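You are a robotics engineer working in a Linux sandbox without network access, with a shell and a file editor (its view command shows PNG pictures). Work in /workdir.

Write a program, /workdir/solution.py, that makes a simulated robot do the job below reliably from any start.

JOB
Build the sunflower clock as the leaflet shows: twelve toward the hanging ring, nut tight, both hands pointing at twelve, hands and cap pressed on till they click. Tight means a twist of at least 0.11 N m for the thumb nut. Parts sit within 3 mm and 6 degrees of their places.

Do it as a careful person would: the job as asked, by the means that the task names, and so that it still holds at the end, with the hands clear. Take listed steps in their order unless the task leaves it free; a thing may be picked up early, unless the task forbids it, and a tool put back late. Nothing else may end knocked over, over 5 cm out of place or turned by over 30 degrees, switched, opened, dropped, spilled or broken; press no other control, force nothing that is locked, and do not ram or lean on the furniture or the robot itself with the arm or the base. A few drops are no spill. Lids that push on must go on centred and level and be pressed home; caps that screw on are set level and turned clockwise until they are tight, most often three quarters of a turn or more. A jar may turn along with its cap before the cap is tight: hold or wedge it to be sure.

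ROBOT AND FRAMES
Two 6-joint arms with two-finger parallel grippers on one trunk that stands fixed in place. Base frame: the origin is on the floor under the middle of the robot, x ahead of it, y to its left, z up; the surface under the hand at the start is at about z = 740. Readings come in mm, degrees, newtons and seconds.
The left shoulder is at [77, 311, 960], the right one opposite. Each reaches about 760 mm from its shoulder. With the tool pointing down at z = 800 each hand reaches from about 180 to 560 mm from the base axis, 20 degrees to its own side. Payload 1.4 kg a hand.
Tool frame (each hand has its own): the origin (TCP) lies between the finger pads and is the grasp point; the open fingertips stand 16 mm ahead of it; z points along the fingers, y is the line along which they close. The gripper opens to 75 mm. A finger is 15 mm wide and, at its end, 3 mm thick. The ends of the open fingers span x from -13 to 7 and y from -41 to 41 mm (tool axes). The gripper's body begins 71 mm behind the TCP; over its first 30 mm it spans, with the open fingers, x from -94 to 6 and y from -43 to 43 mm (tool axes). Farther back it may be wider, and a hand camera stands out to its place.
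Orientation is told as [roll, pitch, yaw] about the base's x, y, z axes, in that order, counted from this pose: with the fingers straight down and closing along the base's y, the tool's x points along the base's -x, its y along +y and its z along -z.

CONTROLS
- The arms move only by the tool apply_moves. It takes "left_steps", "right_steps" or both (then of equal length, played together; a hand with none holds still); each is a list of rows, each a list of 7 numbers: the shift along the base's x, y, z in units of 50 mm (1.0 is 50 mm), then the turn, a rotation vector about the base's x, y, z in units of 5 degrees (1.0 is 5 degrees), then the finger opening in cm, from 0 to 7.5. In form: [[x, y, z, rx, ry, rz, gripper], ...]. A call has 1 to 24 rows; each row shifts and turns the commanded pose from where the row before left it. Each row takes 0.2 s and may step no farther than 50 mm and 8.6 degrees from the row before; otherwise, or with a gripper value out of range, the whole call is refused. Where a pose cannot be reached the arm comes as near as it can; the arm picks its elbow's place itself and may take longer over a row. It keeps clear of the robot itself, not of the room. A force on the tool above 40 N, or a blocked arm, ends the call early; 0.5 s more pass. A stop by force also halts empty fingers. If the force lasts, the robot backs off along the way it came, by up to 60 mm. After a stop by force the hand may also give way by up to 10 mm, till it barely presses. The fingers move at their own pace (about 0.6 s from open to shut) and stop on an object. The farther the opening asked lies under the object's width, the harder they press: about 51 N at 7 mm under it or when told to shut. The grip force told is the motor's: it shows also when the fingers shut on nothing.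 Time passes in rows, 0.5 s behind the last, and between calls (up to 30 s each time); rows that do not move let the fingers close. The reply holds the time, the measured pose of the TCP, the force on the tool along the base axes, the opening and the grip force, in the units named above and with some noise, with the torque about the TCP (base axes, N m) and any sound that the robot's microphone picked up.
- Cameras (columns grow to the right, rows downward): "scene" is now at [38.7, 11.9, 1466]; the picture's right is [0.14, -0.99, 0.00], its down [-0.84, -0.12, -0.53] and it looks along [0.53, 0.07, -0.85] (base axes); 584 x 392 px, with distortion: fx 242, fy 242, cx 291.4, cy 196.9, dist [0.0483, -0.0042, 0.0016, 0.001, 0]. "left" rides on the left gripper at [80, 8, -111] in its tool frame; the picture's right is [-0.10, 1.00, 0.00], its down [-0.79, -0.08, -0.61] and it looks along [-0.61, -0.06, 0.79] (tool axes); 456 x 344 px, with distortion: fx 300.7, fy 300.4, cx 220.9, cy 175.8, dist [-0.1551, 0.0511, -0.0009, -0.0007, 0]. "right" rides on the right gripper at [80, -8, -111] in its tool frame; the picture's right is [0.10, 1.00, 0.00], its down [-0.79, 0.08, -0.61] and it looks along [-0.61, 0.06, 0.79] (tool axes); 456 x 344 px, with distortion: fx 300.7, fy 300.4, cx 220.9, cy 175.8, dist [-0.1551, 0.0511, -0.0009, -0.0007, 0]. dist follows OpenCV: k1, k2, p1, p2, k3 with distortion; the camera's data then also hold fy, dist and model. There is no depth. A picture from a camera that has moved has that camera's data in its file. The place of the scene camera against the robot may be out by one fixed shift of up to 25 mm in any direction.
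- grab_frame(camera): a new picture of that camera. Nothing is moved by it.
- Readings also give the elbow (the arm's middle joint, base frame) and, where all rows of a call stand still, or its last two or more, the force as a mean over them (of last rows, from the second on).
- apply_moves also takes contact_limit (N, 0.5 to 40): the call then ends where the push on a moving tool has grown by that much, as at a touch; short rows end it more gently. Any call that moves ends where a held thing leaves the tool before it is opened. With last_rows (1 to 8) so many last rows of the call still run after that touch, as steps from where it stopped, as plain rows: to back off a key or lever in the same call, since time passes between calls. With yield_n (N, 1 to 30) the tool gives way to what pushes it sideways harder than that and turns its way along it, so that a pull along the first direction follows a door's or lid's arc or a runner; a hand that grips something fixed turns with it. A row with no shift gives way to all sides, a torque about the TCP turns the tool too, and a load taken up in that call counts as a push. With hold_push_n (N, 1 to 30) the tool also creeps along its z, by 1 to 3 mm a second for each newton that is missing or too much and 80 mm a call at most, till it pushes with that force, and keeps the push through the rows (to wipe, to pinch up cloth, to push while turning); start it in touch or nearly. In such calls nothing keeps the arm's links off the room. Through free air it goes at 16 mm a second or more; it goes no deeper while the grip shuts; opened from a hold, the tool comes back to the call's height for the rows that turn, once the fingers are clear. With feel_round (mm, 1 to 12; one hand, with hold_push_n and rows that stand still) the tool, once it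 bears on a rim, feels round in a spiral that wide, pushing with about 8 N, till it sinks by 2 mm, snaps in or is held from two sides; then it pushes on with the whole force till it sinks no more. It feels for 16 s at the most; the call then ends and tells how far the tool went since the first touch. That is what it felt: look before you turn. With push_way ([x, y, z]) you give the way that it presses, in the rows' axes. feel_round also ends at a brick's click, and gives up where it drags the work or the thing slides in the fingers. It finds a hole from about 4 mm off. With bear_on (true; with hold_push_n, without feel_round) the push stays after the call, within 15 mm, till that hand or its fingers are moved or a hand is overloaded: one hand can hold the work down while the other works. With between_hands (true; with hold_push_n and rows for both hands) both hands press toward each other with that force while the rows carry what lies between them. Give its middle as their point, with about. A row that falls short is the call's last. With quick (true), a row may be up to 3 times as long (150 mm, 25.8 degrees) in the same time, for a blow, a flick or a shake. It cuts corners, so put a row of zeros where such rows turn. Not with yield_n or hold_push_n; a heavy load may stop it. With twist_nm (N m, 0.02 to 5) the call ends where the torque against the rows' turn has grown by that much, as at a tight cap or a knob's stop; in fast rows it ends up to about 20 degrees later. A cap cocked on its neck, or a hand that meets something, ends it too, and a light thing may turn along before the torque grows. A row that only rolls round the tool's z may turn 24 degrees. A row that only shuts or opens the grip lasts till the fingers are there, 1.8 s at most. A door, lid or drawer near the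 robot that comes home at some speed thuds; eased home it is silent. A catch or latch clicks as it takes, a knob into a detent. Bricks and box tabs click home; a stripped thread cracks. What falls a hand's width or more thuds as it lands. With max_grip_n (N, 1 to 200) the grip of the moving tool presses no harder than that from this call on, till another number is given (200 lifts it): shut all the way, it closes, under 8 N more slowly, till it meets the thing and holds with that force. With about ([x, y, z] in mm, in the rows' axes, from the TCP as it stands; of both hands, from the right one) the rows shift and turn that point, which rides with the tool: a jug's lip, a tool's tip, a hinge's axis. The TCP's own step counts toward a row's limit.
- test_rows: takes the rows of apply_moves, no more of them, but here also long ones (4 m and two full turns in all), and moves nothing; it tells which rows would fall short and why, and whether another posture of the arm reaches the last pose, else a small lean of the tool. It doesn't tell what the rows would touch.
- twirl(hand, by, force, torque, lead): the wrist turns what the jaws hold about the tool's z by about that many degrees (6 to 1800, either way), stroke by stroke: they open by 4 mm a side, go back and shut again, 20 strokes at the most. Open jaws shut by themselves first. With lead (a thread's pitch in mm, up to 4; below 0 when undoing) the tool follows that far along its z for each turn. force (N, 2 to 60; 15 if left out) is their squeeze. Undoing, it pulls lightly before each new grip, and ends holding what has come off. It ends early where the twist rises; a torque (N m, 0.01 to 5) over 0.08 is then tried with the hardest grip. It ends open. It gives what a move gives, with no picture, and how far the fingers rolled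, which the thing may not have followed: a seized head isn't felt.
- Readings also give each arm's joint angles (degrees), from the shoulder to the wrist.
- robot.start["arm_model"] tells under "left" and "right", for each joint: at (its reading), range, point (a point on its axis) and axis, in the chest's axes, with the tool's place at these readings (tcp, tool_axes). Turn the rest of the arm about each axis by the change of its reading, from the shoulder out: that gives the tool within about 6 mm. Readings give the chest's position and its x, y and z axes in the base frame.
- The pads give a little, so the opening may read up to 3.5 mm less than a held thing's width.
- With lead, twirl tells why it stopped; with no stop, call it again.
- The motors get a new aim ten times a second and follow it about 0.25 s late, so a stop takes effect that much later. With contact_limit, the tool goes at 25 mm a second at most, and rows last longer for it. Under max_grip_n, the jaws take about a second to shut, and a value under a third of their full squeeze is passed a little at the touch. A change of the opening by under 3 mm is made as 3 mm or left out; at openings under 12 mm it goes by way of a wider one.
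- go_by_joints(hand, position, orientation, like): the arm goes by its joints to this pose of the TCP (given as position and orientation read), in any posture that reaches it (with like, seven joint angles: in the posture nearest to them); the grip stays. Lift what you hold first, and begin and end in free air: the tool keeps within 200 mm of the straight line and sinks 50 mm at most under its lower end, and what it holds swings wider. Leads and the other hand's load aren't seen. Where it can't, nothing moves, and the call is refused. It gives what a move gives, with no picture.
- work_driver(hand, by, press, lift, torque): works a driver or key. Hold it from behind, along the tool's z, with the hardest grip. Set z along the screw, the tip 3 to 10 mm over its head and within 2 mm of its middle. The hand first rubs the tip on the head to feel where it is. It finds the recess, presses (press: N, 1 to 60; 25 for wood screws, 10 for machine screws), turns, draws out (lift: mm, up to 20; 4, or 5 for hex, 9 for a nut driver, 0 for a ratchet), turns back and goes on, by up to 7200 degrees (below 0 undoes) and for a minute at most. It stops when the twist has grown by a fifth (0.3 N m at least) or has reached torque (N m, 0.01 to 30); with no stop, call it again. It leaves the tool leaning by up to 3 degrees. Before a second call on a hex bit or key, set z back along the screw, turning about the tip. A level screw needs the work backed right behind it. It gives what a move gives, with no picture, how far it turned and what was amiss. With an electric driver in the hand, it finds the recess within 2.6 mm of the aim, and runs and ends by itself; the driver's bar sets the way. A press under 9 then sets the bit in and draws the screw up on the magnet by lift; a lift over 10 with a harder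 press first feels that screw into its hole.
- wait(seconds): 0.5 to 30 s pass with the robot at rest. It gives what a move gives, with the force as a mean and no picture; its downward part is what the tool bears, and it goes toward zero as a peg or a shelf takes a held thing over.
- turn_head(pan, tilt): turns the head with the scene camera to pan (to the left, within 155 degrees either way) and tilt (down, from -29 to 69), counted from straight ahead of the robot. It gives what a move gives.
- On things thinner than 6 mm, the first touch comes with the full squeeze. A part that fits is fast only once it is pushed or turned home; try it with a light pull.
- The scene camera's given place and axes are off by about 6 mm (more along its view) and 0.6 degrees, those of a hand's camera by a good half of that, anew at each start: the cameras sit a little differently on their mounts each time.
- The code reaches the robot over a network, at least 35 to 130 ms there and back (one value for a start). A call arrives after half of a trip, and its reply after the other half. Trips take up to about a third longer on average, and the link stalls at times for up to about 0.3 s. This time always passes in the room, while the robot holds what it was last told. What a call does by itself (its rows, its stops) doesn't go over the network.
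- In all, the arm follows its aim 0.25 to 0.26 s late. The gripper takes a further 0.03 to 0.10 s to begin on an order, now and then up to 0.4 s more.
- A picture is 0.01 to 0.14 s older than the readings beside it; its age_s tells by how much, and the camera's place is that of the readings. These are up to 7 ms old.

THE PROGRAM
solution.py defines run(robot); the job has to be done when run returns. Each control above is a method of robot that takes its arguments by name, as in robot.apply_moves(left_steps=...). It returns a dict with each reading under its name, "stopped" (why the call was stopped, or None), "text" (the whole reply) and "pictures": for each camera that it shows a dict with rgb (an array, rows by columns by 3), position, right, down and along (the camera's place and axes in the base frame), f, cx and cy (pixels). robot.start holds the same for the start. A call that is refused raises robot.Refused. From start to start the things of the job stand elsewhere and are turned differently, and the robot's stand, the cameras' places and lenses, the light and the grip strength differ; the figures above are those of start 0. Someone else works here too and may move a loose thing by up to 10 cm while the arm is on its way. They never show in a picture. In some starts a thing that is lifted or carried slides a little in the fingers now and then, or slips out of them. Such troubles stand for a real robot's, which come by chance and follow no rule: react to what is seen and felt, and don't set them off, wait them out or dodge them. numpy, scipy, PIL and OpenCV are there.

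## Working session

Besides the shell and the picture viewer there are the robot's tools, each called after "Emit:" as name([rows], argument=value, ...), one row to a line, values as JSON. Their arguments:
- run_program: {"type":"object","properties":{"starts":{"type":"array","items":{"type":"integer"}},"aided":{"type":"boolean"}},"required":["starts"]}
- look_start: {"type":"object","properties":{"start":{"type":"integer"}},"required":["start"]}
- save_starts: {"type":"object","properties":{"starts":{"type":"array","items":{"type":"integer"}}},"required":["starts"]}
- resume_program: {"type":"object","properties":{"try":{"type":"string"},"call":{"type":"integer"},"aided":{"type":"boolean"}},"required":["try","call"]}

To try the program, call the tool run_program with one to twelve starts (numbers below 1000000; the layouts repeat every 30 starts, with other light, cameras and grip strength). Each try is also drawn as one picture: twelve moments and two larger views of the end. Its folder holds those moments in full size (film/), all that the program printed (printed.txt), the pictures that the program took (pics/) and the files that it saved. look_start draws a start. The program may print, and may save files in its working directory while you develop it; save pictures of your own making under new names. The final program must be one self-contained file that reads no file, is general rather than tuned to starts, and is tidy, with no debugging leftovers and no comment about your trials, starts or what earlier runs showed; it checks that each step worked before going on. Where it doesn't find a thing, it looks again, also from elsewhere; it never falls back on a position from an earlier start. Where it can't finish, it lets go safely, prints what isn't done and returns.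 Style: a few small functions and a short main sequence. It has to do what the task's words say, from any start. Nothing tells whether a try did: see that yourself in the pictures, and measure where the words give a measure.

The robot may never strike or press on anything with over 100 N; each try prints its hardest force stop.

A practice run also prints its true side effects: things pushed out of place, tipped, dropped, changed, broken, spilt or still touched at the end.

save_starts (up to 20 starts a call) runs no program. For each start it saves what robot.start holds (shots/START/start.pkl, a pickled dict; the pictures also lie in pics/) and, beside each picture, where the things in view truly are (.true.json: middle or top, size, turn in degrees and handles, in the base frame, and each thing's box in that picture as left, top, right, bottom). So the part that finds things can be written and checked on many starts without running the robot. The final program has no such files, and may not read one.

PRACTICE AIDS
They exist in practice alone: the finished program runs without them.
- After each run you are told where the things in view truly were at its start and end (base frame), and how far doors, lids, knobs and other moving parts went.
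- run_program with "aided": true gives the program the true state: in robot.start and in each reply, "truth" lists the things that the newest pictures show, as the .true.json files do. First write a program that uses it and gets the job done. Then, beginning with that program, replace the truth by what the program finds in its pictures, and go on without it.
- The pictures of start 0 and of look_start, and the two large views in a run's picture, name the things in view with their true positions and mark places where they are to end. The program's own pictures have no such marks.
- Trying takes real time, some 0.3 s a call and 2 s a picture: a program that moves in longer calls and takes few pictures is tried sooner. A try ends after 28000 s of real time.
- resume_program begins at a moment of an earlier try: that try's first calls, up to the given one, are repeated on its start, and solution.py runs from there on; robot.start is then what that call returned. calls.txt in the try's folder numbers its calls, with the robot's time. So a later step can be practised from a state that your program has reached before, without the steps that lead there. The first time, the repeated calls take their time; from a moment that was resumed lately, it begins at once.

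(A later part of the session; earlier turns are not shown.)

```bash
cd /workdir && sed -n 545,1190p solution.py
```

```text
# ---------------------------------------------------------------- moving

CRUISE = 885.0  # height of the tool between places
STIFFNESS = np.array([80, 80, 80, 20, 12, 12]) * 1000 * np.radians(1) ** 2  # N mm for one degree squared
FRICTION = np.array([[-0.5, -1.9, -1.1, -1.15, -0.75, -0.7], [0.5, 1.3, 1.1, 1.15, 0.75, 0.7]])
LIMITS = np.array([140, 110, 170, 85.5, 85, 116])
HOME = np.array([0, 30, 90, 60, 0, 0])


class Arm:
    """An arm whose readings are off by errors, and whose aim has to lead them against friction."""

    def __init__(self, robot, side):
        self.robot, self.side = robot, side
        self.errors, self.leads, self.clicked = np.zeros(9), FRICTION.copy(), False
        self.read(robot.start)
        self.aim, self.opening = self.joints, 75.0
        self.held, self.hold, self.picture = None, None, None
        picture = robot.start["pictures"][side]
        self.gains = white_balance(picture)
        self.mount = self.told_mount = inv(self.pose) @ camera_pose(picture)

    @property
    def pose(self):
        return self.pose_at(self.joints, self.errors)

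    @property
    def bears(self):
        """Whether the shoulder leans on something."""
        return (self.aim - self.joints)[1] > 2.3

    @property
    def twist(self):
        """The clockwise twist of the wrist in N m, friction included: the mean of what its motor and its lag tell."""
        return (self.torque - 0.175 * (self.aim - self.joints)[5]) / 2

    def offset(self, errors):
        """The errors are six joint angles and a shift; in the home posture the angles don't move the tool."""
        return errors[6:] + (tool_pose(self.side, HOME) - tool_pose(self.side, HOME + errors[:6]))[:3, 3]

    def pose_at(self, q, errors):
        """The tool's true pose at some joint readings."""
        return frame(self.offset(errors)) @ tool_pose(self.side, q + errors[:6])

    def joints_at(self, pose):
        """The joint readings that bring the tool truly to a pose, or as near as is safe."""
        pose = tool_pose(self.side, np.clip(joints_for(self.side, pose), -LIMITS, LIMITS))
        q = joints_for(self.side, frame(-self.offset(self.errors)) @ pose)
        return np.clip(q - self.errors[:6], -LIMITS, LIMITS)

    def read(self, reply):
        s, side = SIDES[self.side], self.side
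        a = reply[side + "_joint angles"]
        q = np.array([-s * a[0], a[1], a[3], a[4], s * (a[5] - 90), s * a[6]])
        miss = reply[side + "_position"] - tool_pose(side, q)[:3, 3]
        self.joints = q + np.linalg.pinv(rates(lambda x: tool_pose(side, x)[:3, 3], q)) @ miss
        self.angles, self.width, self.torque = a, reply[side + "_width"], reply[side + "_ft_torque"][2]
        self.listen(reply)

    def listen(self, reply):
        self.clicked |= "snap" in reply["text"] or "click" in reply["text"]
        return reply

    def check(self, reply):
        """Reads the reply to a move, which has to have run to its end."""
        self.read(reply)
        if reply["stopped"] or "now the measured one" in reply["text"]:
            self.aim = self.joints
            raise Missed(f"the {self.side} arm was stopped ({reply['stopped']})")

    def play(self, aims, rest=1):
        """Sends the aim through a list of joint vectors, a row each where the step allows."""
        poses, rows = [tool_pose(self.side, q) for q in (self.aim, *aims, *[aims[-1]] * rest)], []
        for a, b in zip(poses, poses[1:]):
            shift, turn = b[:3, 3] - a[:3, 3], a[:3, :3] @ gap(a, b)[3:]
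            count = int(max(norm(shift) / 49, norm(turn) / 8.5)) + 1
            rows += [[*(shift / count / 50), *(turn / count / 5), self.opening / 10]] * count
        self.aim, self.picture = aims[-1], None
        for first in range(0, len(rows), 24):
            self.check(self.robot.apply_moves(**{self.side + "_steps": np.array(rows[first:first + 24]).tolist()}))

    def renew_aim(self):
        """Tells the aim outright, since it drifts when it is told by steps."""
        pose = tool_pose(self.side, self.aim)
        turn = Rotation.from_matrix((pose @ FLIP)[:3, :3]).as_euler("xyz", degrees=True)
        with contextlib.suppress(self.robot.Refused):
            self.check(self.robot.go_by_joints(hand=self.side, position=pose[:3, 3].tolist(),
                                               orientation=turn.tolist(), like=self.angles))

    def follow(self, path, rest=1, learn=True):
        """Takes the joints along a path, and learns how far each one lags."""
        aims, aim, last, run = [], self.aim, self.joints, np.zeros(6)
        for q in path:
            step = np.where(abs(q - last) > np.where((q - last) * run > 0, 0, 0.06), q - last, 0)
            run = np.where(step * run < 0, 0, run) + step
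            aim = np.where(step != 0, q + np.where(step > 0, self.leads[1], self.leads[0]), aim)
            last = last + step
            aims.append(aim)
        self.play(aims, rest)
        if learn:
            lag = np.clip(self.aim - self.joints, FRICTION - 0.8, FRICTION + 0.8)
            self.leads += (run * [[-1], [1]] > 1) * (lag - self.leads) / 2

    def edge(self, point, shift, turn=0.0):
        """Shifts a point of the tool a little: sideways and round with the wrist, down with the shoulder."""
        def place(q):
            pose = self.pose_at(q, self.errors)
            return np.r_[carry(pose, point), wrap(heading(pose) - facing)]

        facing, step, lag = heading(self.pose), np.zeros(6), self.aim - self.joints
        slopes = rates(place, self.joints)
        step[1] = shift[2] * inv(slopes[:3, [1, 3, 4]])[0, 2]
        step[3:] = np.linalg.solve(slopes[[0, 1, 3], 3:], (np.r_[shift, turn] - slopes @ step)[[0, 1, 3]])
        step[5] *= turn != 0
        step[3:5] = np.linalg.solve(slopes[:2, 3:5], shift[:2] - slopes[:2, [1, 5]] @ step[[1, 5]])
        lead = 0.7 * np.where(step > 0, self.leads[1], self.leads[0])
        lag = np.where((abs(step) > 0.04) & ((lead - lag) * step > 0), lead, lag)
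        lag[3:] = np.clip(lag, *(1.3 * self.leads))[3:]
        lag[[0, 2]] = 0
        self.play([self.joints + lag + step], rest=1)

    def settle(self, point, place, tolerance=0.8):
        """Edges a point of the tool to a place near it, and no higher than it is."""
        for _ in range(5):
            miss = place - carry(self.pose, point)
            if self.bears or norm(miss[:2]) < tolerance and miss[2] > -2:
                return
            self.edge(point, np.r_[miss[:2], min(miss[2], 0)])

    def touch_down(self):
        """Lowers the fingertips till they bear on something."""
        for _ in range(5):
            if not self.bears:
                self.edge(TIP, np.array([0, 0, -5]))

    def push(self, force, rest=1):
        """Bears down with a force in newtons, without a sideways part."""
        give = -force * rates(lambda q: tool_pose(self.side, q)[2:3, 3], self.joints)[0] / STIFFNESS
        end = self.joints + give + np.clip(give, *self.leads)
        self.play(np.linspace(self.aim, end, int(abs(end - self.aim).max() / 1.5) + 2)[1:], rest)

    def press(self, force):
        """Bears down by the arm's own control, which can press harder."""
        self.picture = None
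        rows = [[0] * 6 + [self.opening / 10]] * 12
        self.read(self.robot.apply_moves(**{self.side + "_steps": rows}, hold_push_n=force, push_way=[0, 0, -1]))
        self.aim = self.joints
        self.renew_aim()

    def above(self, pose, height, point=TIP):
        """A pose from which shoulder and wrist alone lower a point of the tool straight down into another."""
        q, place = self.joints_at(pose), carry(pose, point) + (0, 0, height)
        for _ in range(3):
            slopes = rates(lambda x: carry(self.pose_at(x, self.errors), point), q)[:, [1, 3, 4]]
            q[[1, 3, 4]] += np.linalg.solve(slopes, place - carry(self.pose_at(q, self.errors), point))
        return self.pose_at(q, self.errors)

    def line(self, start, end, speed):
        """The joints along a straight way, which begins and ends slowly."""
        change, swing = gap(start, end), abs(self.joints_at(end) - self.joints_at(start))[:3].max()
        count = int(max(norm(change[:3]) / speed, norm(change[3:]) / 6, swing * 6 / speed) * 1.5) + 2
        shares = np.sin(np.arange(1, count + 1) / count * np.pi / 2) ** 2
        return [self.joints_at(between(start, end, share)) for share in shares]

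    def slide(self, pose, speed=20, **options):
        self.follow(self.line(self.pose, pose, speed), **options)

    def travel(self, pose):
        """Goes up, over at cruising height, and down to a pose; slowly with a load, since a fast arm dips."""
        over = [raised(end, max(0, CRUISE - end[2, 3])) for end in (self.pose, pose)]
        start, end = (joints_for(self.side, p) for p in over)
        count = int(max(apart(*over) / 40, abs(end - start).max() / 7) * (2.5 if self.held else 1)) + 1
        across = [tool_pose(self.side, q) for q in np.linspace(start, end, count + 1)[1:]]
        self.follow(self.line(self.pose, over[0], 40)
                    + [self.joints_at(raised(p, max(0, CRUISE - p[2, 3]))) for p in across]
                    + self.line(over[1], pose, 40), rest=0)
        self.renew_aim()

    def park(self):
        away = frame((270, 440 * SIDES[self.side], 1010), pitch=-15) @ FLIP
        if apart(self.pose, away) > 25:
            self.travel(away)

    def set_opening(self, opening):
        self.opening = opening
        self.play([self.aim], rest=1)

    def look(self, things=()):
        self.picture = self.picture or self.listen(self.robot.grab_frame(camera=self.side))["pictures"][self.side]
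        self.joints = joints_for(self.side, camera_pose(self.picture) @ inv(self.told_mount))
        own = [(fingers(round(self.width)), self.pose), (PALM, self.pose)]
        return View(self.picture, self.gains, self.pose @ self.mount, [*own, *things])

    def find_fingers(self):
        """Finds out how the camera sits, from where it sees the open fingers."""
        view = self.look()
        shape = view.things.pop(0)[0]
        seen, share = fit(view, shape, self.pose, (5, 5, 5, 0.3, 0.3, 0.3), (20, 12, 8, 5, 3, 2, 2))
        if share > 0.4:
            self.mount = inv(seen) @ view.pose


# ---------------------------------------------------------------- knowing where things are

LOOSE = FACE, PETAL, HOUR, MINUTE, CAP, NUT
ASKEW = 40, 40, 30, 8, 8, 10  # how far a thing may seem out of place before an arm's errors are known


class Thing:
    def __init__(self, part, pose):
        self.part, self.pose = part, pose


class Relief:
    """The heights of what stands on the table, each widened a little, or much."""

    def __init__(self, things):
        heights = np.full((900, 500), TABLE, np.float32)
        solids = [carry(pose, points) for shape, pose in things for _, points in shape.solids]
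        for points in sorted(solids, key=lambda points: points[:, 2].max()):
            cv2.fillConvexPoly(heights, cv2.convexHull(np.int32(points[:, :2] / 2 + (0.5, 450.5))), points[:, 2].max())
        self.maps = {wide: cv2.dilate(heights, np.ones((wide + 1,) * 2)) for wide in (2, 12)}

    def under(self, points, wide=2):
        x, y = np.clip(points[:, :2] / 2 + (0.5, 450.5), 0, (499, 899)).astype(int).T
        return self.maps[wide][y, x]

    def resting(self, part, pose):
        """The height at which a part would lie at a place, and how far its pose may differ from that."""
        rim = carry(pose, part.shape.marks[::4, :3])
        heights = self.under(np.vstack([rim + shift for shift in box((-4, 4), (-4, 4), [0])]))
        low, high = np.percentile(np.where(heights > CRUISE, TABLE, heights), (0, 95))
        if part is BACK:
            return STAR, (5, 5, 2, 0.5, 0.5, 10)
        return (low + high) / 2, (5, 5, 3, 0.7, 0.7, 10) if high - low < 1 else (5, 5, 5, 8, 8, 10)


class Bench:
    """The arms, and what is known of the things on the table."""

    def __init__(self, robot):
        self.robot, self.arms = robot, [Arm(robot, side) for side in SIDES]
        self.tray, self.clock = None, Thing(BACK, None)
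        self.loose, self.mounted = [], []  # mounted things have their poses in the clock's axes
        self.gone = []  # things that were not where they seemed to be
        self.way, self.failed_ways = None, []  # the last way of gripping that was planned, and those that went wrong
        self.scene_shift, self.state = np.zeros(3), None
        self.doubt = np.diag(np.square([0.4, 0.7, 0.7, 4, 2.5, 2.5, 3, 3, 4] * 2 + [30] * 3))  # see learn_errors

    def things(self, but=None):
        """The (shape, pose) pairs of the parts."""
        held = {arm.held: arm.pose @ arm.hold for arm in self.arms if arm.held}
        parts = [(thing, held.get(thing, thing.pose)) for thing in (self.clock, *self.loose)]
        parts += [(thing, self.clock.pose @ thing.pose) for thing in self.mounted]
        return [(thing.part.shape, pose) for thing, pose in parts if thing is not but]

    def relief(self, but=None):
        return Relief([(TRAY, self.tray), (ROUND_TRAY, self.tray), (STAND, np.eye(4)), *self.things(but)])

    def missing(self, part):
        return (8 if part is PETAL else 1) - sum(thing.part.name == part.name for thing in self.loose + self.mounted)

    def find(self, part):
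        """The loose things of a kind."""
        for _ in range(2):
            if found := [thing for thing in self.loose if thing.part.name == part.name]:
                return found
            self.gather()
        raise Missed(f"the {part.name} was not found")

    def give_up(self, thing, why):
        """Forgets a thing, so that it will be searched for anew."""
        if thing in self.loose:
            self.loose.remove(thing)
            self.gone.append(thing)
        raise Missed(f"the {thing.part.name} {why}")

    def is_on(self, part):
        return sum(thing.part is part for thing in self.mounted) == (8 if part is PETAL else 1)

    @property
    def work_spot(self):
        """A place on the board where both hands reach the pin, and the left one the farthest slots."""
        return np.array([self.tray[0, 3] - 113, 45, STAR])

    def nearest_arm(self, thing):
        return min(self.arms, key=lambda arm: norm(thing.pose[:3, 3] - shoulder(arm.side)))

    def use(self, arm):
        for other in self.arms:
            if other is not arm:
                other.park()

    def spot_clock(self, view, middle, half, step, slack):
        """Searches a picture for the clock, by its face once that is on, else by its hub."""
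        part, seat = (FACE, FACE_SEAT) if self.is_on(FACE) else (BACK, np.eye(4))
        height = STAR + seat[2, 3]
        found = spot(view, part, np.r_[middle[:2], height], half, step, 1, lambda _: (height, slack))
        if not found:
            raise Missed("the clock was not seen")
        return found[0].pose @ inv(seat), found[0].score

    def overview(self):
        """A picture of the whole table, and the middle and half the size of what is to be searched in it."""
< truncated lines 306-357 >
...)
                   @ frame((-back, 0, 0), pitch=pitch) @ FLIP)

    def view_clock(self, arm):
        """Looks at the whole clock from a little way off."""
        self.face_clock(arm, 150, 940, 0, -12)
        self.sight_clock(arm)

    def calibrate(self):
        """Finds the arms' errors from views of the clock, and then the scene camera's."""
        self.find_clock()
        for arm in self.arms:
            arm.find_fingers()
            for stand in ((260, 990, 0, -15), (150, 930, 40, -14), (90, 890, 0, -20), (150, 900, -40, -26)):
                self.face_clock(arm, *stand)
                self.sight_clock(arm, ASKEW)
                self.learn_errors(arm, moved=False)
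        true = self.clock.pose
        self.find_clock()
        self.scene_shift[:2] += (true - self.clock.pose)[:2, 3]
        self.find_clock()
        self.gather()

    def sight_clock(self, arm, slack=(10, 10, 5, 0.7, 0.7, 10)):
        """Looks where the clock is, and searches round that place if it isn't there."""
        view, last = arm.look(), self.clock.pose
        own = view.things

        def match(guess, *reaches):
            self.clock.pose = guess
            view.things = own + self.things(but=self.clock)
            return fit(view, BACK_SHAPE, guess, slack, *reaches)

        pose, share = match(last)
        if share < 0.65:
            view.things = own
            found = self.spot_clock(view, last[:3, 3], (250, 250), 2, slack)[0]
            if not self.is_on(FACE):
                found = turned_like(found, last)
            guesses = [found] + [swung(last, view.eye, found[:3, 3]) @ frame(yaw=yaw) for yaw in (0, -10, 10)]
            pose, share = max([(pose, share), *map(match, guesses[:4 if slack is ASKEW else 1])], key=second)
        if self.is_on(FACE):  # little of the back shows, so the face's rim has to lead the way to the pin
            self.clock.pose = pose
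            view.things = own + [thing for thing in self.things() if thing[0] is not FACE_SHAPE]
            face = fit(view, FACE_SHAPE, pose @ FACE_SEAT, (*slack[:5], 0.1))[0]
            pose, share = match(face @ inv(FACE_SEAT), (4, 3, 2, 2))
        self.clock.pose = pose if share > 0.5 else last
        if share <= 0.5:
            raise Missed("the clock is not where it was")

    def read_dial(self, arm):
        """Tells by the numerals how the clock is turned."""
        face, match = toward_twelve(arm.look(self.things()[1:]), self.clock.pose @ FACE_SEAT)
        if match < 0.3:
            raise Missed("the numerals were not seen")
        self.clock.pose = turned_like(self.clock.pose, face)

    def learn_errors(self, arm, moved=True):
        """The clock, as just seen, lies level at a known height; a Kalman filter draws the arms' errors from that."""
        seen, own = inv(arm.pose) @ self.clock.pose, np.arange(9) + 9 * self.arms.index(arm)

        def miss(x):
            return gap(frame((x[18], x[19], STAR), x[20]), arm.pose_at(arm.joints, x[own]) @ seen)

        if self.state is None or moved:
            self.state = np.r_[self.arms[0].errors, self.arms[1].errors, self.clock.pose[:2, 3],
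                               heading(self.clock.pose)]
        slopes = rates(miss, self.state)
        for moved in (moved, True):
            doubt = self.doubt + np.diag(np.square([0.05] * 18 + [50.0 * moved] * 3))
            weights = inv(slopes @ doubt @ slopes.T + np.diag(np.square([1.5] * 3 + [0.3] * 3)))
            if miss(self.state) @ weights @ miss(self.state) < 40:
                break
        gain, before = doubt @ slopes.T @ weights, self.state
        for _ in range(3):
            self.state = before - gain @ (miss(self.state) - slopes @ (self.state - before))
        self.doubt = doubt - gain @ slopes @ doubt
        self.arms[0].errors, self.arms[1].errors = self.state[:9], self.state[9:18]
        self.clock.pose = arm.pose @ seen

    def sight_hold(self, arm, slack=(1, 0.5, 1, 0.5, 1, 1)):
        """Looks how the held part sits in the hand, where it may slide and turn between the pads."""
        pose, share = fit_round(arm.look(self.things(but=arm.held)), arm.held.part.shape, arm.pose @ arm.hold, slack,
                                inv(arm.hold) @ frame(TIP - (0, 0, 5)))
        if share < 0.22:
            raise Missed(f"the {arm.held.part.name} is not in the hand")
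        arm.hold = inv(arm.pose) @ pose

    def sight(self, arm, thing):
        """Makes sure of a thing's pose from close by."""
        if thing is self.clock:
            return self.sight_clock(arm)
        pose, share = fit_round(arm.look(self.things(but=thing)), thing.part.shape, thing.pose, (4, 4, 2, 0.7, 0.7, 3))
        if share < 0.5:
            raise Missed(f"the {thing.part.name} is not where it was")
        thing.pose = pose

    def locate(self, arm, thing):
        """Looks closely for a thing round its last place."""
        if thing is self.clock:
            self.sight_clock(arm)
            if self.is_on(FACE):
                self.read_dial(arm)
            return self.learn_errors(arm)
        view, part = arm.look(self.things(but=thing)), next(part for part in LOOSE if part.name == thing.part.name)
        resting = functools.partial(self.relief(but=thing).resting, part)
        found = spot(view, part, thing.pose[:3, 3], (130, 130), 1.5, 3, resting)
        for reaches in (4, 3, 2, 2), (12, 8, 5, 3, 2):
            found.append(closer_look(view, part, thing.pose, resting(thing.pose)[1], reaches))
        seen = max(found, key=lambda seen: seen.score - apart(seen.pose, thing.pose) / 300)
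        if seen.score < 0.5:
            self.give_up(thing, "is not where it was")
        thing.pose, thing.part = seen.pose, seen.part


# ---------------------------------------------------------------- choosing grips

ROOM = 7  # between an open finger and the part
PITCHES = (-10, 3, -16, -24, -33, -40, 16, 28, 37)
BODY = np.vstack([box(range(-94, 11, 20), range(-48, 49, 16), [-68]), box((-85, -5), (-40, 40), (-160, -240)),
                  box((58, 80, 102), (-30, -10, 10, 30), (-89, -133))])  # points on the palm, the wrist and the camera
Plan = namedtuple("Plan", "arm tool target kind")


def grip(part, turn, pitch, along=0):
    """The tool's pose in a part's axes, with the fingertips' lowest edge at the part's hold, or along from it."""
    return frame(part.hold + np.array([along, 0, abs(pitch) * 0.07]), turn, pitch) @ FLIP @ frame(-TIP)


def strain(relief, arm, tool, opening, rise=0):
    """How awkward a tool pose is; infinite if it, or a rise above it, is out of reach or something is in the way."""
    top = raised(tool, rise)
    if norm(tool[:3, 3] - shoulder(arm.side)) > 790 or (margin := joint_margin(q := joints_for(arm.side, top))) < 0:
        return np.inf
    if (margin := min(margin, joint_margin(arm.joints_at(top)))) < 0:
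        return np.inf
    tips, body = carry(tool, fingers(opening).marks[::5, :3]), carry(tool, BODY)
    sunk = (relief.under(tips) - tips[:, 2]).max()
    if sunk > 6 or (relief.under(body, 12) - body[:, 2]).max() > -6:
        return np.inf
    return 10 / (margin + 3) + max(sunk, 0) / 3 + abs(tilt(tool @ FLIP) - 10) / 15 + abs(q[5]) / 300


def holds(relief, part, poses, ways, rise=0):
    """For each (arm, turn, pitch, along) that can hold a part at one of some poses: the least strain, and the pose."""
    best = {}
    for way in ways:
        tool = grip(part, *way[1:])
        costs = [strain(relief, way[0], pose @ tool, part.width + 2 * ROOM, rise) for pose in poses]
        if min(costs, default=np.inf) < np.inf:
            best[way] = min(costs), poses[np.argmin(costs)]
    return best


def alike(part, pose):
    """The poses of a part that can't be told from one pose."""
    yaws = ALL_ROUND if len(part.turns) == 1 else (0, 180) if part is NUT_ON_RIM else [0]
    return [pose @ frame(yaw=yaw) for yaw in yaws]


def spare_places(bench, relief, thing):
    """Free, flat places for a thing, clear of the clock's way to the work spot; the nearest come first."""
    radius = thing.part.shape.radius
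    way = np.linspace(bench.clock.pose[:2, 3], bench.work_spot[:2], 8)
    disc = lathe(*[(r, 0) for r in np.linspace(3, max(radius + 6, 35), 6)], sides=30)
    places = []
    for place in box(range(250, 600, 15), bench.tray[1, 3] + np.arange(-450, 451, 15), [0]):
        heights = relief.under(place + disc)
        if np.ptp(heights) < 1 and heights[0] < BOARD + 1 and norm(way - place[:2], axis=1).min() > 155 + radius:
            places.append(place + (0, 0, heights[0]))

    def awkward(place):
        return norm(place - thing.pose[:3, 3]) / 3 + max(60, min(abs(norm(place - shoulder(s)) - 480) for s in SIDES))

    chosen = []
    for place in sorted(places, key=awkward):
        if all(norm(place - other) > 50 for other in chosen):
            chosen.append(place)
    return chosen


def plan(bench, thing, goal, aside=False):
    """How to take a thing to its goal, or else to a place from which it can be taken there."""
    part, relief = thing.part, bench.relief(but=thing)
    sunk = min(relief.under(thing.pose[None, :3, 3])[0], BOARD) - thing.pose[2, 3]
    thing.pose = raised(thing.pose, max(sunk - 3, 0))  # a camera may see it lower than the ground it lies on
    stances = itertools.product(part.turns, PITCHES) if part.upright else ((180, -34), (180, -22), (0, 45))
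    ways = [(arm, *stance) for stance in stances for arm in bench.arms]
    takes = holds(relief, part, alike(part, thing.pose), ways)
    if part is PETAL and not takes:
        takes = holds(relief, part, [thing.pose], [(*way, along) for way in ways for along in (-18, -46)])
    if part.upright:
        ways = [way for way in ways if abs(way[2]) < part.lean]
        sets = holds(relief, part, alike(part, goal), ways, part.entries[0][0] + 5)
    else:
        place = spare_places(bench, relief, thing)[0] + (0, 0, 8)
        tipped = [frame(place, yaw, -75) @ frame((0, 0, -(part.width // 2))) for yaw in ALL_ROUND]
        sets = holds(relief, part, tipped, ways)

    def best(first, then):
        costs = [(way, first[way][0] + then[way][0] + bench.failed_ways.count(way)) for way in first if way in then]
        return min(costs, key=second, default=(None, 50))

    if not sets and not aside:
        raise Missed(f"the place for the {part.name} is out of reach")
    way, target = best(takes, sets)[0], None
    if way and not aside and tilt(thing.pose) < 6:
        target = sets[way][1]
    elif takes and part is not BACK:
        least = np.inf
        for rank, place in enumerate(spare_places(bench, relief, thing)):
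            for yaw in range(0, 360, 30) if len(part.turns) > 1 else [0]:
                there = holds(relief, part, alike(part, frame(place, yaw)), {**takes, **sets})
                (one, cost), more = best(takes, there), best(there, sets)[1]
                if one and cost + more + rank / 8 < least:
                    way, target, least = one, there[one][1], cost + more + rank / 8
            if least < 3 + rank:
                break
    if target is None:
        return plan_drag(bench, thing)
    thing.pose, bench.way = takes[way][1], way
    return Plan(way[0], thing.pose @ grip(part, *way[1:]), target, "set" if apart(target, goal) < 1 else "move")


def shove(shape, tips, way):
    """Yields, for every 20 mm that each of some fingertips goes one way, the pose it has shoved a flat shape into.

    The tips and the way are complex numbers in the shape's axes.
    """
    rim, places, turns = shape.marks[:, :2] @ (1, 1j), 0 * tips, 0 * tips.real
    for length in range(2, 162, 2):
        spins = np.exp(1j * turns)
        own = (tips + length * way - places) / spins
        near = rim[abs(own[:, None] - rim).argmin(1)]
        normal = np.exp(1j * np.angle(near - own))
        push = normal * np.exp(1j * np.clip(np.angle(way / spins / normal), -0.4, 0.4))
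        turn = (near.conj() * push).imag / (0.7 * rim.var())
        amount = np.maximum(4 - abs(near - own), 0) / ((push + 1j * turn * near) / normal).real
        places, turns = places + amount * push * spins, turns + amount * turn
        if length % 20 == 0:
            yield length, [frame((z.real, z.imag, 0), np.degrees(angle)) for z, angle in zip(places, turns)]


def lanes(arm, thing, relief):
    """Ways to shove a thing, the best first: the cost, a frame at the thing's rim with x along the way, how far."""
    marks, flat = thing.part.shape.marks[:, :3], level(thing.pose, 0)
    rim = carry(thing.pose, marks)
    floor = BOARD if np.percentile((rim - marks)[:, 2], 75) > (TABLE + BOARD) / 2 else TABLE
    handle, base = (-20 * (thing.part is PETAL), 0, 0), lathe((25, 0), sides=8)

    def awkward(pose):
        far = norm((carry(pose, handle) - shoulder(arm.side))[:2]) - 470
        return (max(far, 290 - pose[0, 3], 0) + 40 * (relief.under(carry(pose, base)).min() < floor)
                + 30 * (relief.under(carry(pose, marks[::4]), 12).max() > floor))

    found = []
    for yaw in range(0, 360, 15):
        lane, cost = frame((*flat[:2, 3], floor), yaw), 0
        x, y, _ = carry(inv(lane), rim).T
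        tips = np.array([x[abs(y - aside) < 5].min() - 5 + 1j * aside for aside in np.arange(y.min(), y.max(), 4)])
        way = np.exp(1j * np.radians(yaw - heading(flat)))
        for length, moves in shove(thing.part.shape, tips * way, way):
            cost += 1 + 4 * max(relief.under(rim + length * lane[:3, 0]).max() - floor, 0)
            ends = np.convolve([awkward(flat @ move) for move in (np.eye(4), *moves, np.eye(4))], [1 / 3] * 3, "valid")
            found += [(cost + end, lane @ frame((tip.real, tip.imag, 0)), length)
                      for end, tip, move in zip(ends, tips, moves) if norm(move[:2, 3]) > 20]
    return sorted(found, key=itemgetter(0))


def plan_drag(bench, thing):
    """How to shove a thing that can't be gripped to a better place, with the shut fingers' tips behind it."""
    arm, relief = bench.nearest_arm(thing), bench.relief(but=thing)

    @functools.cache
    def poke(turn, *point):
        tools = [frame(point, bearing(point - shoulder(arm.side)), pitch) @ frame(yaw=turn) @ FLIP @ frame(-TIP)
                 for pitch in (37, 25, 0, -15, -25, -33, -40, -46, -51, -55)]
        return min(((tool, strain(relief, arm, tool, 0)) for tool in tools), key=second)

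    best, least = None, np.inf
    for (cost, lane, length), room, turn in itertools.product(lanes(arm, thing, relief), (14, 8, 3), (0, 90, -90)):
        own = cost / 12 + 6 / room
        if own < least:
            start, first = poke(turn, *carry(lane, (-room, 0, 0)))
            if own + first < least:
                end, then = poke(turn, *carry(lane, (length, 0, 0)))
                if own + first + then / 4 < least:
                    best, least = Plan(arm, start, end, "drag"), own + first + then / 4
    return best or bench.give_up(thing, "is out of reach")
```

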